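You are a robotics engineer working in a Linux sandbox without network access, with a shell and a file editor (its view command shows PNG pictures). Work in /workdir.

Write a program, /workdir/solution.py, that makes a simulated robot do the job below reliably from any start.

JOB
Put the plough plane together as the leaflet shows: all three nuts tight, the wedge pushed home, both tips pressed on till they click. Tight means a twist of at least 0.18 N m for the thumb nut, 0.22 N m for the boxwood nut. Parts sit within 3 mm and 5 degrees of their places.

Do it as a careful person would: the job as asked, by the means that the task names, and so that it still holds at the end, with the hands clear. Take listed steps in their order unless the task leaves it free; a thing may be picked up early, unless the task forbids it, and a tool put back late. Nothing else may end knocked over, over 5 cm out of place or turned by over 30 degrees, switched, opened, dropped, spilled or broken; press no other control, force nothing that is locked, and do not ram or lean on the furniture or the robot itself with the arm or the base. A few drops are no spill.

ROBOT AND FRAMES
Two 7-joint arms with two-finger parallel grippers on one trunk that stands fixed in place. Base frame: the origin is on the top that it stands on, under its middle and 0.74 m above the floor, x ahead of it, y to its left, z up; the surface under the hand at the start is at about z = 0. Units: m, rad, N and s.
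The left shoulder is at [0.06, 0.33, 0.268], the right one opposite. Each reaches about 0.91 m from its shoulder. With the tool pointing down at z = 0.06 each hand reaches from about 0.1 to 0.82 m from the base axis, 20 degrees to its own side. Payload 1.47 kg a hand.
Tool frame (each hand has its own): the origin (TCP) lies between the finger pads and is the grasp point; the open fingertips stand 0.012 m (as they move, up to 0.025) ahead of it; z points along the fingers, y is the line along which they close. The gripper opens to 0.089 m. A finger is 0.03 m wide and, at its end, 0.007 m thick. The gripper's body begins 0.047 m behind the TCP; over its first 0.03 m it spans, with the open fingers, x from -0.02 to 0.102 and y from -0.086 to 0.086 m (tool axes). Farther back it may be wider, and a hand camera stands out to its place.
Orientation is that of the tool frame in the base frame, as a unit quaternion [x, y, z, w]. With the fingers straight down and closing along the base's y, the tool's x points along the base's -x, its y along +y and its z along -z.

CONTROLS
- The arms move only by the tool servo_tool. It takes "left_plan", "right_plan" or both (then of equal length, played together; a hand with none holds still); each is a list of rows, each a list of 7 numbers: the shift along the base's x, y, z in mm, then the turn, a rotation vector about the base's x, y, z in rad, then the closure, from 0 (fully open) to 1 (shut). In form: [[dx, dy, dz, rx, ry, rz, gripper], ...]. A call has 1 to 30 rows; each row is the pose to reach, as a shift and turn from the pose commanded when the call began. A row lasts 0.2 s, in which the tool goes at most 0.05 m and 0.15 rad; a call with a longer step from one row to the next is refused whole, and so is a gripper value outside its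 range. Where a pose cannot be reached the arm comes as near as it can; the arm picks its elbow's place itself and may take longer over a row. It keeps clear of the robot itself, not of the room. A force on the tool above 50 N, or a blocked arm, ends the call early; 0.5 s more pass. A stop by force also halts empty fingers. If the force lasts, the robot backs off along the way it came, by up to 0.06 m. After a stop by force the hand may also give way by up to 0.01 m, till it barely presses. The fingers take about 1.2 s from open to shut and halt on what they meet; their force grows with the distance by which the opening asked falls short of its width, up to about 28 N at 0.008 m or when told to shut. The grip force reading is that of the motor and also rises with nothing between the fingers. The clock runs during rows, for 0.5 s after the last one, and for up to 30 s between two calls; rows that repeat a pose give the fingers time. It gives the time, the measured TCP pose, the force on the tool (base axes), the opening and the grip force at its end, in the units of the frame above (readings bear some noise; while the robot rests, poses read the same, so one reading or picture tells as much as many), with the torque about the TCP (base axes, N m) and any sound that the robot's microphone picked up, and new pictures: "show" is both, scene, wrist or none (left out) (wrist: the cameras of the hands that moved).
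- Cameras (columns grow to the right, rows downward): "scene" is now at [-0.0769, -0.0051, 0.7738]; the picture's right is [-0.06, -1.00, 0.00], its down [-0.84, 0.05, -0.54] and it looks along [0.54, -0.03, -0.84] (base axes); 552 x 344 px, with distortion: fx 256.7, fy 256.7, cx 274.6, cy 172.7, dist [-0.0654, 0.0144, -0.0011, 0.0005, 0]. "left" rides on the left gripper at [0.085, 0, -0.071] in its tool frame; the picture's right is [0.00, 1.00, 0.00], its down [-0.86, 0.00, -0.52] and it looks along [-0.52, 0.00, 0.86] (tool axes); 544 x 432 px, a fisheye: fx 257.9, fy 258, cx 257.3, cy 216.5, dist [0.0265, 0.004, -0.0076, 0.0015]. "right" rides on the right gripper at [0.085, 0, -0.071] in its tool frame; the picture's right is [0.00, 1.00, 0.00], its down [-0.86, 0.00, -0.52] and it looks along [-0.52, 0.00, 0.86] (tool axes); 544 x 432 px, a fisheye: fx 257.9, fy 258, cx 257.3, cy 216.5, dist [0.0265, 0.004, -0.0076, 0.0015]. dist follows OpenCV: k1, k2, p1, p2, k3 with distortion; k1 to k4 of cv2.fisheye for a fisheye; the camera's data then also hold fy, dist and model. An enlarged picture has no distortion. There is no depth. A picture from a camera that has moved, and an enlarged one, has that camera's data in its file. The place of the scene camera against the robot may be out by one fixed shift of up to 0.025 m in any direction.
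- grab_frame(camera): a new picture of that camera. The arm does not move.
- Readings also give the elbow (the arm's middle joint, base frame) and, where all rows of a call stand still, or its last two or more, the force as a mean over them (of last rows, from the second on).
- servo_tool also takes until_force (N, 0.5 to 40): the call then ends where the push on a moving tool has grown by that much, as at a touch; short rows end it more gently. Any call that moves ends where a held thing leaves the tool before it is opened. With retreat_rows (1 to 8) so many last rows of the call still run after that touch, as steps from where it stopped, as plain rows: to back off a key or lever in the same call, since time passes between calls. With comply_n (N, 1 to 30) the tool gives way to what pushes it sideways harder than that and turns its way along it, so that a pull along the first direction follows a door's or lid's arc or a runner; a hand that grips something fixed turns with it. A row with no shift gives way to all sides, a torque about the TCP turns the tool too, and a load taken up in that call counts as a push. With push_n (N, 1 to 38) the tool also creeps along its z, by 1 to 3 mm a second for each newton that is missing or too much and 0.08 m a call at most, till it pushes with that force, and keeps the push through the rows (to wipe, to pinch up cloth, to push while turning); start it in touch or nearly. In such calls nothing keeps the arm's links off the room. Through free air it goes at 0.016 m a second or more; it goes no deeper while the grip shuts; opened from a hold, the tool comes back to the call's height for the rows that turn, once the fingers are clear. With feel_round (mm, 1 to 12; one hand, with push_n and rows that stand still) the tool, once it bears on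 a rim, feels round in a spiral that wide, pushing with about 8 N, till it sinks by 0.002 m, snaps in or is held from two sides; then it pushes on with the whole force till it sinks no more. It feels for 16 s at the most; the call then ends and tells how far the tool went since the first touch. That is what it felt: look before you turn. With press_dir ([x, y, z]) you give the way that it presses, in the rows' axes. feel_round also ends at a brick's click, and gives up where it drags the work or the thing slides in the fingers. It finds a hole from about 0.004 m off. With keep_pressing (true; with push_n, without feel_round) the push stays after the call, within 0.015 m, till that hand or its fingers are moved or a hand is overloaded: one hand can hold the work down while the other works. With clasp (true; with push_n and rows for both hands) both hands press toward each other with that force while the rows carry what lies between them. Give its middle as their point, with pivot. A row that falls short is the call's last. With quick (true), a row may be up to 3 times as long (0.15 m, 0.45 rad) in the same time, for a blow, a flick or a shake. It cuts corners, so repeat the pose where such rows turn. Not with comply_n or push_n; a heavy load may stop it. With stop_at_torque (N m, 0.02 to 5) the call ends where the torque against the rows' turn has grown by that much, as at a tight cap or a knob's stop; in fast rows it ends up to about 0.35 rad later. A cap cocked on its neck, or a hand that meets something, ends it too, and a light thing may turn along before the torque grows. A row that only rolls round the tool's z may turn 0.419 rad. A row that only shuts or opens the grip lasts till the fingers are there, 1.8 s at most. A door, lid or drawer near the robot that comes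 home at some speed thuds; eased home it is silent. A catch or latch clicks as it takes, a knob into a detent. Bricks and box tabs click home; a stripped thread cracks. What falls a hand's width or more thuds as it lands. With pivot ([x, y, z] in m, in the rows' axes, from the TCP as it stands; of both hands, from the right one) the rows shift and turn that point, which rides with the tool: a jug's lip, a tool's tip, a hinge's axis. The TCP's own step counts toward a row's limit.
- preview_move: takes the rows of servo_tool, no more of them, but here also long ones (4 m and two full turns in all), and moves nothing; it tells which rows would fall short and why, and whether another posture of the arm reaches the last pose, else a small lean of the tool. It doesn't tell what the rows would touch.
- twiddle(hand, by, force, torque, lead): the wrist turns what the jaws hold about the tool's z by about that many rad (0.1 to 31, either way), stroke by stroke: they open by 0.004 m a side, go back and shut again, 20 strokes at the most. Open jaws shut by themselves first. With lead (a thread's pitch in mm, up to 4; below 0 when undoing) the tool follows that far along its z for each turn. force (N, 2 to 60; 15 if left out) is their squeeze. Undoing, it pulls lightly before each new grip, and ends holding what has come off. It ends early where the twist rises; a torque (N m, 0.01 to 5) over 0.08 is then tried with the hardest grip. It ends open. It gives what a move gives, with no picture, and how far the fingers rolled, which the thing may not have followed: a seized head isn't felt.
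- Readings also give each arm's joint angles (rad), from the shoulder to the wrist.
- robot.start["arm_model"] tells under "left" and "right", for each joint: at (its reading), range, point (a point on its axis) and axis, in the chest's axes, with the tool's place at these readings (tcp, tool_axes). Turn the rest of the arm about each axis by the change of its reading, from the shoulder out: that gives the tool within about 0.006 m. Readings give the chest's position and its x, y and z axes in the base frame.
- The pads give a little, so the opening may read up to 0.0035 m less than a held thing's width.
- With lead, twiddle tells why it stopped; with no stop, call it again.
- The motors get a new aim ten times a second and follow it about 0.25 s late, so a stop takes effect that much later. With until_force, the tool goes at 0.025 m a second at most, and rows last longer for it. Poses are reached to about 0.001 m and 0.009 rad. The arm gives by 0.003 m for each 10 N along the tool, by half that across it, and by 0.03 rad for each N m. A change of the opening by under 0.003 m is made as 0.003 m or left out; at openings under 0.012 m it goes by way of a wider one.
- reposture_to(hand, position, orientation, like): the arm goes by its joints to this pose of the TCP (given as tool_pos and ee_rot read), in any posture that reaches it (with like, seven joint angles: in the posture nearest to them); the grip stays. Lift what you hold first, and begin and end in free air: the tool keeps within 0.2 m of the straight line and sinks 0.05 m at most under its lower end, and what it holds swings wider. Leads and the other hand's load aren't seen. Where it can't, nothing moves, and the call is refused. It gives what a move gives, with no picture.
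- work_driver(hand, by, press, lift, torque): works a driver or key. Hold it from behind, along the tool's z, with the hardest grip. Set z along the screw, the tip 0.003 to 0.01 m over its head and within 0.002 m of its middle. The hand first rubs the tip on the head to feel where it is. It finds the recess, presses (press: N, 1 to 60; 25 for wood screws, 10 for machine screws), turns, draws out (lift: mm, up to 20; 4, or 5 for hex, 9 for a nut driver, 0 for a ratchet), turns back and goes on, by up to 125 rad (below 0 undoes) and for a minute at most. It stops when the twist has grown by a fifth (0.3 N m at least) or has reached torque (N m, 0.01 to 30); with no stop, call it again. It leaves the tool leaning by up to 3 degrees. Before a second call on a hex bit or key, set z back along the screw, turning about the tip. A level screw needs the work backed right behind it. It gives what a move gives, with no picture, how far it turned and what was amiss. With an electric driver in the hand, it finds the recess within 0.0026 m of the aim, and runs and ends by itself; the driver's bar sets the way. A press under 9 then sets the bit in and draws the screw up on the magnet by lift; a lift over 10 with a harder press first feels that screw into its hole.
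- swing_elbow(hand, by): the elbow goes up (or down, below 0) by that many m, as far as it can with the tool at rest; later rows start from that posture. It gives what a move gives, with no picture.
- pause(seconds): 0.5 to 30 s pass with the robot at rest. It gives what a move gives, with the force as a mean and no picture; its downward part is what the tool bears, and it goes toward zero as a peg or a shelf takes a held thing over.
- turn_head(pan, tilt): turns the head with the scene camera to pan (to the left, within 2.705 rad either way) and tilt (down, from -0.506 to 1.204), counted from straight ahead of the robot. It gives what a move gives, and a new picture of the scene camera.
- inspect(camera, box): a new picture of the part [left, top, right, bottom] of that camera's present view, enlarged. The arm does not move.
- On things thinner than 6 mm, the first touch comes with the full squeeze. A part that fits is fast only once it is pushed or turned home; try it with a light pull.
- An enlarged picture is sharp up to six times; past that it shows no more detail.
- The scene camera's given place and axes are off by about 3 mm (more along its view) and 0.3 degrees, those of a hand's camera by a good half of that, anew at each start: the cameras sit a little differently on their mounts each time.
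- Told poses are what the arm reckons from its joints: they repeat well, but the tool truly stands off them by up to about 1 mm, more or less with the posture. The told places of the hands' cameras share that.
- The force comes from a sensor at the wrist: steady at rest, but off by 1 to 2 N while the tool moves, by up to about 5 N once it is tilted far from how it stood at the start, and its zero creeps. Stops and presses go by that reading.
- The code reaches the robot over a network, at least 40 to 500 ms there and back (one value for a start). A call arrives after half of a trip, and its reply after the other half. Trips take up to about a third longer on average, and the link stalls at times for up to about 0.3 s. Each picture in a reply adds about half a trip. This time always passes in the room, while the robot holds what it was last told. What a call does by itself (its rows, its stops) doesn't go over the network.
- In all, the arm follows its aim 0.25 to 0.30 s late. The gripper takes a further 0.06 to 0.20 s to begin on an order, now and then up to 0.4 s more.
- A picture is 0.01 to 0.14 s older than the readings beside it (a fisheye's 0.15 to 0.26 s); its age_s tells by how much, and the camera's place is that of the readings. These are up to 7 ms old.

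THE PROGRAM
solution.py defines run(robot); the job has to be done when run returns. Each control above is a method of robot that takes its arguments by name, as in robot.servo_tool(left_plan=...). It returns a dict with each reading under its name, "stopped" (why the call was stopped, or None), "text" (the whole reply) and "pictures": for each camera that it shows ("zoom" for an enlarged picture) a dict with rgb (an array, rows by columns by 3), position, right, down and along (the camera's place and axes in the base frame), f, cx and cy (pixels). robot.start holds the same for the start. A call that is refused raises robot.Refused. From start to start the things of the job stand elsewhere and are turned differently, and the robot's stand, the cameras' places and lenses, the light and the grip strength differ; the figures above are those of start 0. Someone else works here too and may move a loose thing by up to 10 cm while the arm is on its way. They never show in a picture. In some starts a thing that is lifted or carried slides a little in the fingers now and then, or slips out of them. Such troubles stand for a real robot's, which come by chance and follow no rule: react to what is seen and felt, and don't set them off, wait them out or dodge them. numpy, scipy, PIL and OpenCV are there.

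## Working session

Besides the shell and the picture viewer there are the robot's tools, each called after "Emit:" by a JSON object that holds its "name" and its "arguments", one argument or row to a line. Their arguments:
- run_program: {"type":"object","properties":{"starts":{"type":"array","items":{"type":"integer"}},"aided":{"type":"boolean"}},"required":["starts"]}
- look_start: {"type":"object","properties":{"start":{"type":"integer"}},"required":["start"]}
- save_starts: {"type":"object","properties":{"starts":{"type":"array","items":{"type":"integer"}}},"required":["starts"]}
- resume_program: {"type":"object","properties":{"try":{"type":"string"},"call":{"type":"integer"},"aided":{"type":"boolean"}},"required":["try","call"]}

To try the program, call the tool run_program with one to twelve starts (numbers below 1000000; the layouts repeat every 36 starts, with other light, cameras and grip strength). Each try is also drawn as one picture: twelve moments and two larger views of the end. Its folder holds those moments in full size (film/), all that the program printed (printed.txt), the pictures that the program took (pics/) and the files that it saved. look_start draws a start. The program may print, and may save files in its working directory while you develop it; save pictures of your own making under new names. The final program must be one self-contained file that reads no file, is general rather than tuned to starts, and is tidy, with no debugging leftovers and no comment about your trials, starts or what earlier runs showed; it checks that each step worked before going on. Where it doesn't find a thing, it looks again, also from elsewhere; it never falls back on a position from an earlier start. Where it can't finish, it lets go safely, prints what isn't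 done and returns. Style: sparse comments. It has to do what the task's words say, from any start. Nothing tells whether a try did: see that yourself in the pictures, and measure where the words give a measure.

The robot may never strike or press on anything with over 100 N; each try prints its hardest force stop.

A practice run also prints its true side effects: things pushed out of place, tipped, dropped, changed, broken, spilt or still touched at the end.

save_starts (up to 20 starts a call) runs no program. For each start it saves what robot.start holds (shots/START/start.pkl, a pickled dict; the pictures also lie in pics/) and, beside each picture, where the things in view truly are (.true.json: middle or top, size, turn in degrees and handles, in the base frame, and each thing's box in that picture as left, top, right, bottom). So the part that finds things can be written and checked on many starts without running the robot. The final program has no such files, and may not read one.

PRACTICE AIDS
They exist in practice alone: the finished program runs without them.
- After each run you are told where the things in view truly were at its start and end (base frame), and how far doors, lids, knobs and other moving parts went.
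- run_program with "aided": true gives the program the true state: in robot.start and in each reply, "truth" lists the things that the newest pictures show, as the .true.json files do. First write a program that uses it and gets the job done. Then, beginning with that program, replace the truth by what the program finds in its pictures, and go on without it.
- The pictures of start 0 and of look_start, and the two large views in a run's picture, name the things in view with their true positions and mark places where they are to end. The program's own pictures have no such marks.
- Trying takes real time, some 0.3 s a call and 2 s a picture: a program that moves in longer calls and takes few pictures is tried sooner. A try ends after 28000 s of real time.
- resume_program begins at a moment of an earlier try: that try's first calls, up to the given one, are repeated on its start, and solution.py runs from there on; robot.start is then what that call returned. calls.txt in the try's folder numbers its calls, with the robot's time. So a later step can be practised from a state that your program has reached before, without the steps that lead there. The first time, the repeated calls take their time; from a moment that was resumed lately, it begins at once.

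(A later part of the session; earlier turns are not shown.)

```bash
cd /workdir && sed -n 1,400p dev/h_job.py
```

```text
# ---------------------------------------------------------------- the hands

class Hands:
    """Parks and moves the two arms, one at a time."""

    def __init__(self, robot):
        self.rig = Rig(robot)
        self.room = self.rig.room
        self.hand = None
        self.parked, self.calibrated = set(), set()
        self.grasp = self.carried = None
        self.chance = np.random.default_rng(0)

    @property
    def free_hand(self):
        """The hand that is farther from the wall."""
        return min(HANDS, key=lambda h: self.room.fence.inv()(self.rig.arms[h].shoulder)[1])

    def park(self, h):
        if h in self.parked:
            return
        rig, arm = self.rig, self.rig.arms[h]
        bearings = arm.side * vec(0.6, 0.3, 0, 0.9, -0.25, 1.3, 1.7)
        spots = [Pose(arm.shoulder + reach * level(b) + rise * UP, pointing(b))
                 for reach, rise in ((0.33, 0.17), (0.36, 0.09)) for b in bearings]
        costs = rate(rig, h, spots, OPEN) + 0.08 * np.arange(len(spots))
        self.go(h, [(spots[i], ()) for i in np.argsort(costs) if costs[i] < np.inf])
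        self.parked.add(h)
        rig.resting[h] = rig.body(h)

    def use(self, h):
        self.park(opposite(h))
        if h not in self.calibrated and h in self.parked:
            self.calibrate(h)
        self.parked.discard(h)
        self.hand = h

    def calibrate(self, h):
        """Find how the hand's camera truly sits, from where it sees the open fingertips."""
        rig = self.rig
        if rig.width(h) < OPEN - 0.002:
            rig.grip(h, OPEN)
        views = [rig.zoom(h, rig.pose(h)([0, y, 0.003]), 0.06) for y in (-0.047, 0.047)]
        tool = rig.pose(h)
        for view in views:
            view.blockers = []
        axes = tool.m @ CAMERA.m
        seen, support = best_of(fit(views, fingertip_shape(0.0888), tool.shifted(axes[:, 2] * depth), 0.007, rise=0.003, axes=axes)
                                for depth in (0, 0.003, -0.003, 0.006, -0.006))
        log('calib', h, -tool.inv()(seen.p) / MM, support)  #DBG
        if support > 0.75:
            rig.lens_error[h] = -tool.inv()(seen.p)
            self.calibrated.add(h)

    def go(self, h, options):
        """Travel to the first goal to which there is a clear way, and tell which it was."""
        rig, shoulder = self.rig, self.rig.arms[h].shoulder
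        bearing = heading(self.room.fence.p - shoulder)
        for via in (None, Pose((shoulder + 0.42 * level(bearing)) * [1, 1, 0] + 0.22 * UP, pointing(bearing))):
            if via is not None and options:
                log('via')  #DBG
                dump(self, 'noway', h=h, options=[((g.p, g.m), [(x.p, x.m) for x in then]) for g, then in options])  #DBG
                rig.travel(h, via)
            for i, (goal, then) in enumerate(options[:8]):
                legs = rig.plan(h, goal, then)
                if legs:
                    rig.travel(h, goal, then, legs)
                    return i
        raise Awkward(f"the {h} arm has no clear way")

    def look_out(self, point, size=0.42):
        """A picture of a place from well above it, with the hand that gets there best."""
        rig, options = self.rig, {}
        for h in HANDS:
            poses = [Pose(point * [1, 1, 0] + 0.2 * UP - back * level(a), pointing(a, -lean))
                     for back, lean in ((0, 0), (-0.05, 0.1), (0.15, -0.6)) for a in ROUND[::2]]
            costs = rate(rig, h, poses, OPEN) + 0.02 * np.arange(len(poses)) + (h != self.hand) * 0.3 + (h != self.free_hand) * 0.4
            options[costs.min()] = h, [(poses[i], ()) for i in np.argsort(costs) if costs[i] < np.inf]
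        h, goals = options[min(options)]
        self.use(h)
        self.go(h, goals)
        return rig.zoom(h, point, size)


# ---------------------------------------------------------------- looking

NEEDED = {STOCK: 1, COLLAR: 2, NUT: 2, WASHER: 2, STOP: 1, THUMB: 1, WEDGE: 1, TIP: 2}


class Eyes(Hands):
    """Keeps the room's picture up to date."""

    def find_fence(self):
        """Find the fence with the head's camera, and set that camera right by those of the hands."""
        rig, room = self.rig, self.room
        seen = next(filter(None, (self.spot_fence(pan) for pan in (None, 0.0, 0.5, -0.5))), None)
        if seen is None:
            raise Failed("the fence is nowhere to be seen")
        room.fence = flat(seen.p * [1, 1, 0], seen.yaw)
        fits = [fit([rig.zoom(h, room.fence.p, 0.36)], FENCE, room.fence, 0.03, 0.02) for h in HANDS]
        log('fence', seen.p, [(x.p, round(s, 2)) for x, s in fits])  #DBG
        places = [pose.p for pose, support in fits if support > 0.55]
        if not places:
            pose, support = fit([self.look_out(room.fence.p)], FENCE, room.fence, 0.03, 0.02)
            places = [pose.p if support > 0.4 else room.fence.p]
        room.fence = flat(np.mean(places, 0), seen.yaw)
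        rig.lens_error["scene"] = room.fence.p - seen.p

    def spot_fence(self, pan):
        rig = self.rig
        if pan is not None:
            rig.turn_head(pan, 1.0)
        chart = Chart([rig.lens["scene"]], vec(0.45, 0, 0), 0.6, 0.004)
        for pose in chart.scan(FENCE, turns(80), chart.spots(chart.tint["red"], 0.012), 3, 0.04):
            view = rig.zoom("scene", pose.p, 0.3)
            pose = fit([view], FENCE, pose, 0.012, 0.08)[0]
            pose, support = fit([view], FENCE, pose, 0.004, 0.01, rise=0.015)
            if support > 0.55:
                return pose

    def missing(self):
        counts = {kind: count - sum(p.kind is kind for p in self.room.parts) for kind, count in NEEDED.items()}
        return {kind: count for kind, count in counts.items() if count > 0}

    def survey(self, wide=False):
        """Look the table over with the head's camera, the arms out of the way."""
        rig, room = self.rig, self.room
        for h in (opposite(self.free_hand), self.free_hand):
            self.park(h)
        spots = grid([-.36, -.12, .12, .36], [-.55, -.18, .18, .55] if wide else [-.18, .18], [0])
        spots = flat(room.fence.p, heading(rig.lens["scene"].told.m[:, 2]))(spots)
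        views = [rig.zoom("scene", spot, 0.3) for spot in spots if room.far_things(spot + 0.3 * UP) > -0.1]
        balls = rig.balls()
        if room.leaflet is None:
            chart = Chart([rig.lens["scene"], *views], room.fence([0, 0.25, 0]), 0.75, 0.004, room.shapes(), balls)
            rests = [flat([0, 0, 0], room.fence.yaw + a) for a in np.arange(-0.3, 0.31, 0.02)]
            pose, support = fixture(chart, LEAFLET, rests, room.fence(grid(np.arange(-.3, .3, .008), np.arange(.12, .32, .008), [0])))
            log('leaflet', pose and pose.p, support)  #DBG
            room.leaflet = pose if support > 0.3 else None
        if room.rack is None:
            chart = Chart(views, room.fence.p, 0.5, 0.0025, room.shapes(), balls)
            pose, support = fixture(chart, RACK, turns(80, [0.055, 0, 0]), chart.spots(chart.tint["red"] | chart.tint["yellow"], 0.008))
            log('rack', pose and pose.p, support)  #DBG
            room.rack = pose if support > 0.45 else None
        self.notice(views, room.fence.p, 0.75 if wide else 0.55, balls)

    def notice(self, views, middle, half, balls):
        """Add the missing parts that these pictures show."""
        room = self.room
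        for peg in (room.rack * peg for peg in PEGS if room.rack is not None):
            if WASHER in self.missing() and all(norm(p.pose.p - peg.p) > 0.01 for p in room.parts):
                pose, support = best_of(fit([v], WASHER.shape, peg, 0.005) for v in views if v.inside(v.project(peg.p), 15))
                room.parts += [Part(WASHER, pose)] * bool(support > 0.6)
        detect(views, middle, half, self.missing(), room, balls)
        log('noticed', *[f'{p.kind.name} {p.pose.p / MM} {getattr(p, "support", 0):.2f};' for p in room.parts if not p.fitted], 'missing', [k.name for k in self.missing()])  #DBG

    def search(self, near=None, kind=None):
        """Look from one place after another till no part of this kind, or none at all, is missing."""
        rig, room = self.rig, self.room
        away = unit((room.fence.p - rig.lens["scene"].told.p) * [1, 1, 0])
        hidden_places = [room.fence.p + 0.17 * away, vec(0.17, 0, 0)]
        everywhere = room.fence(grid([0, -.28, .28], [.13, -.15], [0]))
        for place in [near] * (near is not None) + ["table", *hidden_places] + ["wide", *everywhere] * (kind is not None):
            if not (kind in self.missing() if kind else self.missing()):
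                return
            try:
                if isinstance(place, str):
                    self.survey(place == "wide")
                else:
                    self.notice([self.look_out(place)], place, 0.25, rig.balls([opposite(self.hand)]))
            except Failed as trouble:
                print(f"Could not look there: {trouble}.")

    def lose(self, part, why):
        self.room.parts.remove(part)
        raise Missing(part, why)

    def close_look(self, part):
        """Measure a part that lies under the hand, and its neighbours."""
        rig, room, kind, h = self.rig, self.room, part.kind, self.hand
        view = rig.zoom(h, part.middle, max(0.125, 2 * kind.radius + 0.05))
        pose, support = fit([view], kind.shape, part.pose, 0.011, 0 if kind.round else 0.12, others=room.shapes(part))
        if kind is STOP:
            pose, support = self.lie_of(part, view, pose)
        log('look', kind.name, (pose.p - part.pose.p) / MM, np.degrees(wrap(pose.yaw - part.pose.yaw)), support, 'tilt', np.degrees(pose.tilt), truth_note(rig, kind, pose))  #DBG
        overlay(view, 'look', [(kind.shape, pose, room.shapes(part))])  #DBG
        if support < 0.45:
            self.lose(part, "is not where it was")
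        part.pose = pose
        for other in room.parts:
            if other is not part and not other.fitted and other.distance(part.corners).min() < 0.04:
                pose, support = fit([view], other.kind.shape, other.pose, 0.006, 0 if other.kind.round else 0.03, others=room.shapes(other))
                other.pose = pose if support > 0.55 else other.pose

    def lie_of(self, part, view, pose):
        """The pose of a part that may be propped up on something."""
        kind, others = part.kind, self.room.shapes(part)
        lying = flat(pose.p * [1, 1, 0], pose.yaw)
        best = fit([view], kind.shape, lying, 0.008, 0.1, others=others)
        if best[1] > 0.72:
            return best
        chart = Chart([view], part.middle, 0.1, 0.0012, self.room.shapes(part, RACK, *self.room.parts))
        spots = part.middle * [1, 1, 0] + grid(*[np.arange(-.036, .037, .0024)] * 2, [0])
        for guess in [pose, *chart.scan(kind.shape, propped(kind), spots, 5, 0.004)]:
            for reach in (0.004, 0.002):
                guess, support = fit([view], kind.shape, guess, reach, 0.1, 0.006, 0.2, others)
            best = max(best, (guess, support - 0.06), key=lambda pair: pair[1])
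        return best


# ---------------------------------------------------------------- taking and carrying

class Carrier(Eyes):
    def take(self, part, choose):
        """Pick the part up with the best of the grasps that `choose` offers."""
        rig = self.rig
        for attempt in range(4):
            options = choose()
            if not options:
                raise Failed(f"no hand can get at the {part.kind.name}")
            h, expected = options[0].hand, part.pose
            options = [g for g in options if g.hand == h]
            self.use(h)
            grasp = options[self.go(h, [(backed(part.pose * g.tool), [part.pose * g.tool]) for g in options])]
            if abs(rig.width(h) - grasp.width - SLACK) > 0.002:
                rig.grip(h, grasp.width + SLACK)
            if not blind(self.room, part, [part.pose * grasp.tool])[0]:
                self.close_look(part)
            goal = part.pose * grasp.tool
            off, angle = expected.gap(part.pose)
            if off < 0.012 and angle < 0.12 and rate(rig, h, [goal], grasp.width + SLACK, part)[0] < np.inf:
                break
        else:
            raise Failed(f"the {part.kind.name} cannot be made out")
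        reply = rig.follow(h, steps(rig.pose(h), backed(goal, 0.03)) + steps(backed(goal, 0.03), goal, 0.006), until_force=6)
        if not reply["stopped"]:
            rig.grip(h, 0)
        if not 0.75 * grasp.width - 0.002 < rig.width(h) < grasp.width + 0.003:
            rig.grip(h, max(rig.width(h) + 0.004, grasp.width + SLACK))
            rig.move(h, backed(goal))
            self.lose(part, "was not caught by the fingers")
        self.carried, self.grasp, part.held = part, grasp, True
        balls = part.kind.balls()
        rig.load[h] = np.c_[grasp.tool.inv()(balls[:, :3]), balls[:, 3]]
        rig.least_width[h] = 0.75 * grasp.width - 0.002

    def let_go(self, slack=SLACK):
        rig, h, part = self.rig, self.hand, self.carried
        part.pose, part.held = rig.pose(h) * self.grasp.tool.inv(), False
        rig.load[h], rig.least_width[h], self.carried = np.zeros((0, 4)), -1.0, None
        rig.grip(h, self.grasp.width + slack)
        return part

    def put_down(self, worth):
        """Set the part down on a free spot; `worth` tells what it would cost to take it up from there."""
        rig, room, h, grasp, kind = self.rig, self.room, self.hand, self.grasp, self.carried.kind
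        origin = rig.pose(h) * grasp.tool.inv()
        spots = room.fence(grid(np.arange(-.36, .37, .03), np.arange(-.24, .2, .03), [0]))
        spots = spots[np.argsort(0.5 * norm(spots - origin.p) + np.abs(norm(spots - rig.arms[self.free_hand].shoulder) - 0.56))]
        found, outline = [], kind.corners[::len(kind.corners) // 40 + 1]
        for spot in spots:
            places = [flat(spot, origin.yaw + turn) for turn in (0, .5, -.5, 1, -1, 1.5, -1.5, 2.2, -2.2)]
            points = np.array([x(outline) for x in places])
            free = (room.near_things(points, table=False).min(1) > 0.028) & (room.far_things(points).min(1) > 0.05)
            places = [x for x, ok in zip(places, free) if ok]
            if not places or any(norm(spot - x.p) < 0.05 for _, x in found):
                continue
            costs = rate(rig, h, [x * grasp.tool for x in places], grasp.width + SLACK) + 0.03 * np.arange(len(places))
            found += [(0.4 * costs[i] + worth(Part(kind, places[i])), places[i]) for i in np.argsort(costs)[:2] if costs[i] < np.inf]
            if len(found) > 15 or any(cost < 0.8 for cost, _ in found):
                break
        places = [x for _, x in sorted(found, key=lambda pair: pair[0])]
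        while places:
            place = places.pop(self.go(h, [((x * grasp.tool).shifted(0.025 * UP), [x * grasp.tool]) for x in places]))
            goal = place * grasp.tool
            rig.move(h, goal.shifted(-0.001 * UP), 0.004, until_force=4)
            if (rig.pose(h).p - goal.p)[2] < 0.008:
                self.let_go().pose = place
                rig.move(h, backed(goal))
                return
        raise Failed(f"there is no free spot for the {kind.name}")


# ---------------------------------------------------------------- the job

class Seat:
    """Where a part belongs in the fence's frame, from where it gets there, and how it is begun and finished."""

    def __init__(self, kind, place, depth, begin, finish, yaw=0.0, way=UP):
        self.kind, self.pose, self.depth, self.way = kind, flat(place, yaw), depth, way
        self.begin, self.finish = begin, finish
        self.on_stock = kind in (STOP, THUMB, WEDGE)
        self.part = self.place = self.sweep = self.hub = None
        self.tries = self.starts = 0


class Thread:
    """How far a nut runs, its pitch, and the twists at which it is snug, just tight enough and well tight."""

    def __init__(self, run, pitch, snug, least, tight):
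        self.run, self.pitch, self.snug, self.least, self.tight = run, pitch, snug, least, tight


THREADS = {THUMB: Thread(0.0062, 0.001, 0.08, 0.19, 0.25), NUT: Thread(0.0102, 0.0018, 0.1, 0.24, 0.3)}
SWEEPS = np.radians([300, 240, 210, 180, 120])
NUDGES = vec([0, 0], [1, 0], [-1, 0], [0, 1], [0, -1], [2, 0], [-2, 0], [3, 0], [-3, 0])
WEDGE_YAW = np.radians(-49.6)


class Job(Carrier):
    def __init__(self, robot):
        super().__init__(robot)
        slide, screw = (self.slide_on, self.tamp), (self.start_nut, self.tighten)

        def on_arms(kind, z, steps):
            return [Seat(kind, [x, 0, z], ARM_TOP - z, *steps) for x in (-ARM_X, ARM_X)]

        self.stock = Seat(STOCK, [0, -0.002, STOCK_SEAT], ARM_TOP - STOCK_SEAT, *slide)
        self.seats = [*on_arms(COLLAR, COLLAR_SEAT, slide), self.stock,
                      Seat(STOP, [0, -0.004, STOCK_TOP - 0.003], 0.013, *slide),
                      Seat(THUMB, [0, -0.004, STOCK_TOP + 0.0027], 0.0073, *screw),
                      *on_arms(WASHER, STOCK_TOP, slide), *on_arms(NUT, STOCK_TOP + 0.004, screw),
                      Seat(WEDGE, [0.0259, -0.0221, STOCK_SEAT + 0.0095], 0.057, self.enter_wedge, self.drive_wedge, WEDGE_YAW, level(WEDGE_YAW)),
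                      *on_arms(TIP, TIP_SEAT, (self.set_tip, self.press_tip))]

    # ------------------------------------------------------------ choosing

    def seatings(self, grasp, seat):
        """The tool's poses with the part on its seat, best first: each with its cost and the turn that a nut gets from there."""
        fence, h = self.room.fence, grasp.hand
        poses = [fence * seat.pose * flat([0, 0, 0], yaw) * grasp.tool for yaw in (ROUND if seat.kind.round else [0])]
        costs = rate(self.rig, h, [x.shifted(fence.m @ seat.way * 0.014) for x in poses], grasp.width + SLACK)
        out = [(cost, x, 0.0) for cost, x in zip(costs, poses)]
        if seat.kind in THREADS:
            bearing = heading(poses[0].p - self.rig.arms[h].shoulder)
            out = []
            for (i, x), sweep in ((a, b) for a in enumerate(poses) for b in SWEEPS):
                ends = heading(x.m[:, 0]) - vec(0, sweep)
                clear_of_shoe = seat.kind is not THUMB or np.abs(np.cos(ends - fence.yaw)).max() < 0.53
                if clear_of_shoe and abs(wrap(ends.mean() - bearing)) + sweep / 2 < 2.9:
                    out.append((costs[i - int(sweep / 2 / ROUND[1])] + 0.1 * (SWEEPS[0] - sweep), x, sweep))
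        return sorted((option for option in out if option[0] < np.inf), key=lambda option: option[0])

    def direct_grasps(self, part, seat):
        """Grasps from which the part can go straight to its seat, with their costs."""
        stances = STANCES[:1] if seat.kind in THREADS else [s for s in STANCES if abs(s[0]) <= 0.3]
        out, known = [], {}
        for cost, g in grasps(self.rig, part, part.kind.grips, stances)[:40]:
            key = g.hand, g.stance
            if key not in known:
                known[key] = min([option[0] for option in self.seatings(g, seat)], default=np.inf)
            out.append((cost + known[key] + 0.15 * (g.hand != self.hand), g))
        return [pair for pair in sorted(out, key=lambda pair: pair[0]) if pair[0] < 2.5]

    def shuffled(self, options, seat):
        """The grasps in the order of their costs, less strictly so after each failure."""
        return [g for _, g in sorted(options, key=lambda pair: pair[0] + 0.3 * seat.tries * self.chance.random())]

    def shelve(self, kind):
        """Put the carried part where it can well be taken for its seat."""
        seat = next(s for s in self.seats if s.kind is kind and s.part is None)
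        try:
            self.put_down(lambda part: min([cost for cost, _ in self.direct_grasps(part, seat)], default=9))
        except Awkward:
            if self.rig.pose(self.hand)(self.grasp.tool.inv().p)[2] < 0.02:
                self.abandon()
            raise

    def any_grasps(self, part):
        """Grasps that do for moving a part that lies awkwardly, or in the way, to a better spot."""
        return grasps(self.rig, part, part.kind.grips + part.kind.rough, STANCES)

    def pick(self, seat):
        """Get a part for this seat into a hand, or at least nearer to that."""
        room, kind = self.room, seat.kind
        if not any(p.kind is kind and not p.fitted for p in room.parts):
            self.search(kind=kind)
        loose = [p for p in room.parts if not p.fitted]
        part = min((p for p in loose if p.kind is kind), key=lambda p: norm(p.pose.p - room.fence.p), default=None)
        if part is None:
            raise Hopeless(f"no {kind.name} is to be seen")
        apart = {p: p.distance(part.corners).min() for p in loose if p is not part}
        neighbours = sorted((p for p in apart if apart[p] < 0.04), key=apart.get)
        leaning = [p for p in neighbours if apart[p] < 0.005 and p.pose.tilt > 0.06 and self.any_grasps(p)]
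        direct = self.direct_grasps(part, seat)
        log('== pick', kind.name, part.pose.p, [(round(c, 2), g.hand, g.stance[1:]) for c, g in direct[:2]])  #DBG
        if direct and part.pose.tilt < 0.06 and not leaning:
            return self.take(part, lambda: self.shuffled(self.direct_grasps(part, seat), seat))
        movable = next((p for p in [*leaning, part, *neighbours] if self.any_grasps(p)), None)
        if movable is None:
            self.lose(part, "lies where no hand can get at it")
        self.take(movable, lambda: self.shuffled(self.any_grasps(movable), seat))
        self.shelve(movable.kind)

    # ------------------------------------------------------------ measuring at the seat

    def locate(self, seat, view):
        """Update where the seat is, from the edges of what the part goes on."""
```

```bash
cd /workdir && sed -n 400,800p dev/h_job.py
```

```text
        """Update where the seat is, from the edges of what the part goes on."""
        room = self.room
        if seat.on_stock:
            shape, base, others = STOCK.shape, self.stock.pose, room.shapes(self.stock.part)
        elif seat.kind is STOCK:
            shape, base, others = FENCE, Pose(), room.shapes(FENCE)
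        else:
            shape, base, others = POST_SHAPE, Pose(seat.pose.p * [1, 1, 0]), room.shapes(FENCE)
        guess = seat.place * seat.pose.inv() * base
        pose, support = fit([view], shape, guess, 0.0035, 0 if shape is POST_SHAPE else 0.012, others=others)
        log('target', (pose.p - guess.p) / MM, np.degrees(wrap(pose.yaw - guess.yaw)), support)  #DBG
        self.drawn = shape, pose, others  #DBG
        _z = fit([view], shape, pose, 0.002, 0 if shape is POST_SHAPE else 0.005, rise=0.002, others=others); log('  z-free', (_z[0].p - pose.p) / MM, _z[1])  #DBG
        if support > 0.35:
            seat.place = pose * base.inv() * seat.pose
        if seat.kind is THUMB:
            pose, support = fit([view], STUD, seat.place, 0.0015, others=others)
            log('  stud', (pose.p - seat.place.p) / MM, support)  #DBG
            seat.place = pose if support > 0.55 else seat.place

    def measure_hold(self, view):
        """Update how the part sits in the fingers."""
        part, tool = self.carried, self.rig.pose(self.hand)
        kind, spin = part.kind, 0 if part.kind.round else 0.05
        expected, pose, support = tool * self.grasp.tool.inv(), None, 0.0
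        for slid in (0, 0.003, 0.006, -0.003):
            found, merit = fit([view], kind.shape, expected.shifted(-UP * slid), 0.008 if kind is WEDGE else 0.004, spin, rise=0.002)
            if pose is None or merit > support + 0.04:
                pose, support = found, merit
        free, better = fit([view], kind.shape, pose, 0.003, spin / 5, rise=0.003, rock=(0.002, 0.08) if kind is WEDGE else 0.06,
                           axes=rot(UP * heading(tool.m[:, 0])))
        log('held', flat([0, 0, 0], -heading(tool.m[:, 0]))(pose.p - expected.p) / MM, np.degrees(wrap(pose.yaw - expected.yaw)), support,  #DBG
            'free', flat([0, 0, 0], -heading(tool.m[:, 0]))(free.p - pose.p) / MM, np.degrees(tool.m.T @ rotvec(free.m @ pose.m.T)), better)  #DBG
        if better > support + 0.12 or kind is WEDGE:
            pose, support = free, better
        if support < 0.35:
            raise Awkward(f"the {kind.name} has shifted in the fingers")
        part.pose, self.grasp.tool = pose, pose.inv() * tool

    def bring(self, seat):
        """Carry the part in front of its seat, and return the tool's pose for the seat as the camera finds it."""
        rig, room, h, part = self.rig, self.room, self.hand, self.carried
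        way = room.fence.m @ seat.way
        options = self.seatings(self.grasp, seat)
        choice = self.go(h, [(x.shifted(way * (seat.depth + 0.024)), [x.turned(-UP * a) for a in np.linspace(0, sweep, 4)])
                             for _, x, sweep in options])
        seat.sweep = options[choice][2]
        part.pose = rig.pose(h) * self.grasp.tool.inv()
        if seat is self.seats[0]:
            pose, support = fit([rig.zoom(h, room.fence.p, 0.3)], FENCE, room.fence, 0.008, 0.02, others=room.shapes(FENCE))
            log('fence', (pose.p - room.fence.p) / MM, np.degrees(wrap(pose.yaw - room.fence.yaw)), support)  #DBG
            room.fence = pose if support > 0.5 else room.fence
        seat.place = (self.stock.part.pose * self.stock.pose.inv() if seat.on_stock else room.fence) * seat.pose
        entry = seat.place.p + way * seat.depth
        view = rig.zoom(h, (entry + part.middle) / 2, min(0.24, 2 * part.kind.radius + 0.055))
        self.measure_hold(view)
        self.locate(seat, view)
        overlay(view, 'bring', [(part.kind.shape, part.pose), self.drawn])  #DBG
        return (flat(seat.place.p, part.pose.yaw) if part.kind.round else seat.place) * self.grasp.tool

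    def gap(self, seat):
        """How far the part stands out from its seat."""
        rig, h, part = self.rig, self.hand, seat.part
        facing = heading(rig.pose(h).m[:, 0])
        for turn in (None, 0, 0.9, -0.9):
            if turn is not None:
                spot = (part.middle + (seat.kind is WEDGE) * 0.037 * part.pose.m[:, 0]) * [1, 1, 0] + UP * (ARM_TOP + 0.04)
                legs = rig.plan(h, Pose(spot, pointing(facing + turn)))
                if not legs:
                    continue
                rig.travel(h, Pose(spot, pointing(facing + turn)), legs=legs)
                rig.grip(h, 0.04)
            pose, support = self.sight(seat)
            if support > 0.42:
                part.pose = pose
                return (pose.p - seat.place.p) @ (self.room.fence.m @ seat.way)
        seat.part = None
        self.lose(part, "is not on its seat")

    def sight(self, seat):
        """The part's pose on its way in, by a picture from where the hand is, and the support for it."""
        rig, kind, part = self.rig, seat.kind, seat.part
        way = self.room.fence.m @ seat.way
        view = rig.zoom(self.hand, seat.place(kind.middle) + way * 0.012, min(0.26, 2 * kind.radius + 0.06))
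        if kind is not TIP:
            self.locate(seat, view)
        across = unit(np.cross(UP, way if kind is WEDGE else seat.place.p - view.pose.p))
        best = None, 0.0
        expected = (part.pose.p - seat.place.p) @ way
        for out in sorted(np.arange(0, seat.depth + 0.004, 0.004), key=lambda d: abs(d - expected)):
            best = max(best, fit([view], kind.shape, seat.place.shifted(way * out), 0.003, 0 if kind.round else 0.03,
                                 others=self.room.shapes(part), axes=np.c_[way, across, np.cross(way, across)]), key=lambda pair: pair[1])
            if best[1] > 0.58:
                break
        log('gap', kind.name, best[0] and seat.place.inv()(best[0].p) / MM, best[1], best[0] and truth_note(rig, kind, best[0]), truth_note(rig, STOCK, seat.place * seat.pose.inv() * self.stock.pose) * seat.on_stock)  #DBG
        overlay(view, 'gap', [(kind.shape, best[0] or seat.place, self.room.shapes(part)), self.drawn])  #DBG
        return best

    # ------------------------------------------------------------ putting it on

    def nudge(self, seat, index, size):
        """One of a round of small offsets across the way in, first along the direction that the camera judges worst."""
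        if seat.kind is WEDGE:
            return size * UP * ((index + 1) // 2) * (-1) ** index
        first = level(heading(self.rig.pose(self.hand).m[:, 0]))
        return size * NUDGES[index % len(NUDGES)] @ [-first, np.cross(UP, first)]

    def feel_in(self, seat, goal, inside, force, size):
        """Get the part started by light touches; returns the goal as corrected by them."""
        rig, h, way = self.rig, self.hand, self.room.fence.m @ seat.way
        for index in range(len(NUDGES)):
            aim = goal.shifted(self.nudge(seat, index, size))
            rig.move(h, aim.shifted(way * (seat.depth + 0.005)), 0.01)
            rig.move(h, aim.shifted(way * (seat.depth - inside)), 0.0006 * force, until_force=force)
            left = (rig.pose(h).p - goal.p) @ way
            log('feel', index, 'in by', (seat.depth - left) / MM)  #DBG
            if left < seat.depth - inside + 0.0015:
                return aim
            rig.shift(h, way * 0.004)
        raise Failed(f"the {seat.kind.name} does not go in")

    def leave_on(self, seat, slack=SLACK):
        seat.part = self.let_go(slack)
        seat.part.fitted = True

    def slide_on(self, seat):
        rig, h = self.rig, self.hand
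        goal = self.feel_in(seat, self.bring(seat), 0.007, 5, 0.0012)
        lifts = np.arange(0, 0.02, 0.0005)
        spare = rig.hand_clearance(h, goal.p + lifts[:, None] * UP, np.tile(goal.m, (len(lifts), 1, 1)), self.grasp.width + SLACK)
        lift = lifts[np.argmax(spare > 0.001)]
        for twist in (0, 0, 0.05, -0.05):
            low = goal.turned(UP * twist * (seat.kind is STOP), seat.place.p).shifted(UP * (lift - 0.002))
            rig.move(h, low, 0.005, until_force=7 if seat.kind is STOP else 18)
            log('lift', lift / MM, 'short by', (rig.reading(h).p - goal.p) / MM)  #DBG
            if (rig.reading(h).p - goal.p)[2] < lift + 0.0015:
                break
        self.leave_on(seat)
        rig.move(h, goal.shifted(UP * (seat.depth + 0.012)))

    def press(self, seat, out, opening, force):
        """Press the part down with the fingertips, which stand this far apart, and tell how far it then stands out."""
        rig, h = self.rig, self.hand
        top = seat.place.p + UP * ({STOCK: 0.030, STOP: 0.0057}.get(seat.kind, seat.kind.height) + finger_reach(opening))
        goal = Pose(top + seat.place.m @ [0, -0.002, 0] * (seat.kind is STOCK), pointing(heading(rig.pose(h).m[:, 0])))
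        above = goal.shifted(UP * (max(out, seat.depth - seat.kind.height) + 0.014))
        rig.move(h, Pose(rig.pose(h).p + UP * max(0, above.p[2] - rig.pose(h).p[2]), rig.pose(h).m))
        rig.grip(h, opening)
        rig.move(h, above, 0.01)
        rig.move(h, goal.shifted(-UP * 0.001 * force), 0.004, until_force=force)
        out = (rig.reading(h).p - goal.p)[2]
        log('pressed to', (rig.reading(h).p - goal.p) / MM)  #DBG
        rig.move(h, above.shifted(UP * 0.01))
        return out

    def tamp(self, seat):
        """Make sure that the part lies on its seat: by sight or, where that leaves a doubt, by pressing it down."""
        part = seat.part
        pose, support = self.sight(seat)
        out = (pose.p - seat.place.p)[2] if support > 0.42 else seat.depth
        for force in (15, 25):
            if out > 0.0015:
                out = self.press(seat, out, {STOCK: 0.013, STOP: 0.0095}.get(seat.kind, 0.021), force)
        part.pose = pose if support > 0.42 and abs((pose.p - seat.place.p)[2] - out) < 0.003 else seat.place.shifted(UP * out)
        if out < -0.003:
            seat.part = None
            self.lose(part, "is not on its seat")
        if out > 0.002:
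            part.fitted, seat.part = False, None
            raise Failed(f"the {seat.kind.name} does not go down")

    def start_nut(self, seat):
        rig, h, thread = self.rig, self.hand, THREADS[seat.kind]
        goal = self.feel_in(seat, self.bring(seat), 0.007, 5, 0.0012) if seat.kind is NUT else self.bring(seat)
        if seat.kind is THUMB:
            goal = goal.shifted(self.nudge(seat, seat.starts - 1, 0.0009))
            rig.move(h, goal.shifted(UP * (seat.depth + 0.004)), 0.01)
        idle = rig.force(h)[2]
        for force in (5, 7, 10):
            rig.move(h, goal, 0.0025, until_force=force)
            if (rig.pose(h).p - goal.p)[2] < thread.run + 0.0035:
                break
        axis = goal(self.grasp.tool.inv().p)
        touch = goal.shifted(UP * ((rig.pose(h).p - goal.p)[2] - 0.001))
        log('touch at', (rig.pose(h).p - goal.p) / MM)  #DBG
        rig.row(h, touch, self.grasp.width - 0.004)
        rig.follow(h, [touch.turned(-UP * a, axis).shifted(-UP * thread.pitch * a / 2 / np.pi)
                       for a in np.linspace(0, seat.sweep, int(seat.sweep / 0.14) + 2)], stop_at_torque=1.5 * thread.snug)
        rig.shift(h, UP * 0.0055, rest=3)
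        log('pull', rig.force(h)[2] - idle)  #DBG
        if rig.force(h)[2] - idle > -1.8:
            rig.grip(h, 0)
            raise Failed(f"the {seat.kind.name} has not taken the thread")
        seat.hub = heading(goal.m[:, 0])
        rig.shift(h, -UP * 0.004)
        self.leave_on(seat, 0.0065)
        seat.part.pose = seat.place.shifted(UP * (thread.run - thread.pitch * seat.sweep / 2 / np.pi))

    def roll(self, angle, width, pace=0.41, sink=0.0, lift=0.0, end=None, **options):
        """Set the fingers to this width, then roll the upright tool; tells whether the twist stopped it."""
        rig, h = self.rig, self.hand
        rows, n = [rig.row(h, rig.pose(h), width)], int(abs(angle) / pace) + 1
        rows += [[0, 0, (lift - sink * i / n) / MM, 0, 0, angle * i / n, rig.closure[h]] for i in range(0 if lift else 1, n + 1)]
        if end is not None:
            rows.append([*map(float, (end - rig.pose(h).p) / MM), 0, 0, angle, rig.closure[h]])
        return "torque grew" in str(rig.servo(h, rows, **options)["stopped"])

    def pull_up(self, limit):
        """Turn the nut slowly in the hardest grip, kept centred on it, and tell the greatest twist that it took."""
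        rig, h = self.rig, self.hand
        force, idle, greatest = rig.force(h), rig.twist(h), 0.0
        rig.grip(h, 0)
        for _ in range(3):
            rig.shift(h, np.clip(0.0006 * (rig.force(h) - force) * [1, 1, 0], -0.002, 0.002))
            if self.roll(-0.63, 0, 0.07, stop_at_torque=max(0.05, limit - (rig.twist(h) - idle))):
                return limit
            greatest = max(greatest, rig.twist(h) - idle)
        return greatest

    def tighten(self, seat):
        """Run the nut down with quick light strokes, and pull it up."""
        rig, h, kind, thread = self.rig, self.hand, seat.kind, THREADS[seat.kind]
        _, _, width, low = kind.grips[0]
        hub, loose = seat.place.p + UP * (low + finger_reach(width)), width + 0.0065
        out, sink = (seat.part.pose.p - seat.place.p)[2], thread.pitch * seat.sweep / 2 / np.pi
        if norm(rig.pose(h).p - hub - UP * out) > 0.008:
            above = Pose(hub + UP * (out + 0.035), pointing(seat.hub))
            self.go(h, [(above, [above.turned(-UP * a) for a in np.linspace(0, seat.sweep, 4)])])
            rig.grip(h, loose)
        if rig.pose(h).tilt > 0.012 or norm(rig.pose(h).p - hub - UP * out) > 0.003:
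            rig.move(h, Pose(hub + UP * out, pointing(heading(rig.pose(h).m[:, 0]))), 0.01)

        def regrip():
            back = (seat.hub - heading(rig.pose(h).m[:, 0]) + 0.3) % (2 * np.pi) - 0.3
            self.roll(float(back), loose, lift=0.008 * (kind is THUMB), end=hub + UP * max(0.0, out))

        slips = 0
        for _ in range(9):
            while True:
                regrip()
                idle = rig.force(h)
                snug = self.roll(-float(seat.sweep), width - 0.004, sink=np.clip(out + 0.0005, 0, sink), stop_at_torque=thread.snug)
                hub[:2] += np.clip(0.0003 * (rig.force(h) - idle)[:2], -0.001, 0.001)
                out -= sink / 2 if snug else sink
                if snug or out < -0.004:
                    break
            regrip()
            limit = thread.tight if slips < 2 else thread.least
            twist = self.pull_up(limit)
            slips += twist > thread.snug
            if twist >= limit:
                break
        rig.grip(h, loose)
        rig.shift(h, UP * 0.04)
        seat.part.pose = seat.place
        if self.gap(seat) > 0.0025 or twist < limit:
            raise Failed(f"the {kind.name} is not tight on its seat")

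    def enter_wedge(self, seat):
        rig, h, way = self.rig, self.hand, self.room.fence.m @ seat.way
        goal = self.feel_in(seat, self.bring(seat), 0.018, 2, 0.0014)
        rig.move(h, goal.shifted(way * 0.014), 0.003, until_force=5)
        if (rig.pose(h).p - goal.p) @ way > 0.022:
            raise Failed("the wedge sticks")
        self.leave_on(seat, 0.006)
        rig.shift(h, UP * 0.022)

    def drive_wedge(self, seat):
        """Push the wedge's head with the side of the shut fingers till its taper binds."""
        rig, h, way = self.rig, self.hand, self.room.fence.m @ seat.way
        facing = min((heading(way), heading(-way)), key=lambda a: abs(wrap(a - heading(rig.pose(h).m[:, 0]))))
        for force in (7, 9, 13, 18):
            out = self.gap(seat) if force > 7 else (seat.part.pose.p - seat.place.p) @ way
            if out < -0.0005:
                break
            home = Pose(seat.place([0.062, 0, -0.004]) + UP * finger_reach(0), pointing(facing))
            behind = home.shifted(way * (out + 0.008))
            rig.move(h, behind.shifted(UP * max(0.024, rig.pose(h).p[2] - behind.p[2])))
            if rig.width(h) > 0.003:
                rig.grip(h, 0)
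            rig.move(h, behind, 0.01)
            rig.move(h, home.shifted(-way * 0.02), 0.004, until_force=force)
            log('pushed to', (rig.reading(h).p - home.p) @ way / MM)  #DBG
            rig.move(h, home.shifted(way * 0.008), 0.01)
            rig.move(h, home.shifted(UP * 0.062 - way * 0.025 * (level(facing) @ way > 0)))
            seat.part.pose = seat.place
        if out > 0.002:
            raise Failed("the wedge does not go home")

    def set_tip(self, seat):
        rig, h = self.rig, self.hand
        goal, rig.clicked = self.bring(seat), False
        goal = self.feel_in(seat, goal.shifted(self.nudge(seat, 1, 0.0006)), 0.007, 3, 0.0012)
        rig.move(h, goal.shifted(-UP * 0.016), 0.002, until_force=14)
        log('tip at', (rig.reading(h).p - goal.p) / MM)  #DBG
        rig.move(h, goal.shifted(-UP * 0.001))
        self.leave_on(seat)
        rig.shift(h, UP * 0.035)

    def press_tip(self, seat):
        for force in (20, 30, None):
            out = self.gap(seat)
            if self.rig.clicked:
                return
            if force:
                self.press(seat, out, 0, force)
        raise Failed("the tip has not clicked")

    # ------------------------------------------------------------ the whole

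    def recover(self, seat, trouble):
        """Get the hand clear after a mishap, and find out where things are."""
        rig, h = self.rig, self.hand
        lost = trouble.part if isinstance(trouble, Missing) else None
        if self.carried and rig.width(h) < rig.least_width[h]:
            lost = self.let_go()
            self.room.parts.remove(lost)
        elif self.carried:
            self.draw_back(seat)
            if seat.starts % 3 == 0 or isinstance(trouble, Awkward):
                self.shelve(self.carried.kind)
        if lost:
            self.search(lost.middle * [1, 1, 0], lost.kind)

    def draw_back(self, seat):
        """Take the carried part out of its seat's way in, if it is there."""
        rig, h, way = self.rig, self.hand, self.room.fence.m @ seat.way
        rig.row(h, rig.pose(h), 0)
        if seat.place is not None:
            off = rig.pose(h)(self.grasp.tool.inv().p) - seat.place.p
            if norm(np.cross(off, way)) < 0.01 and off @ way < seat.depth + 0.008:
                rig.shift(h, way * (seat.depth + 0.01 - off @ way), step=0.01)

    def fill(self, seat):
        trouble = None
        for attempt in range(14):
            try:
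                if trouble:
                    self.recover(seat, trouble)
                trouble = None
                if seat.part is None and not self.carried:
                    self.pick(seat)
                if self.carried and self.carried.kind is not seat.kind:
                    self.shelve(self.carried.kind)
                if self.carried:
                    seat.starts += 1
                    seat.begin(seat)
                if seat.part:
                    return seat.finish(seat)
            except Hopeless:
                raise
            except Failed as failure:
                print(f"With the {seat.kind.name}: {failure}.")
                log('FAILED', failure, where())  #DBG
                trouble, seat.tries = failure, seat.tries + 1
        raise Hopeless(f"the {seat.kind.name} could not be fitted")

    def abandon(self):
        """Lower the carried part till it rests on whatever is below, and let go of it."""
        rig, h = self.rig, self.hand
        rig.shift(h, -UP * rig.pose(h).p[2], step=0.005, until_force=4)
        self.let_go()
        rig.move(h, backed(rig.pose(h)))

    def withdraw(self, seat):
        """Let go of everything and move both hands clear."""
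        unload = (lambda: self.draw_back(seat), lambda: self.shelve(self.carried.kind), self.abandon)
        for step in (*unload, *(lambda h=h: self.park(h) for h in HANDS)):
            try:
                if self.carried or step not in unload:
                    step()
            except Failed as trouble:
                print(f"While moving clear: {trouble}.")

    def run(self):
        done = 0
        try:
            self.find_fence()
            self.search()
            for seat in self.seats:
                if checkpoint(self, self.seats.index(seat)):  #DBG
                    continue  #DBG
                self.fill(seat)
                done += 1
        except Failed as trouble:
            print(f"Stopped: {trouble}. Not done: {', '.join(seat.kind.name for seat in self.seats[done:])}.")
        if self.room.fence is not None:
            self.withdraw(self.seats[done % len(self.seats)])
        if done == len(self.seats):
            print("The plough plane is assembled.")


def run(robot):
    Job(robot).run()
```

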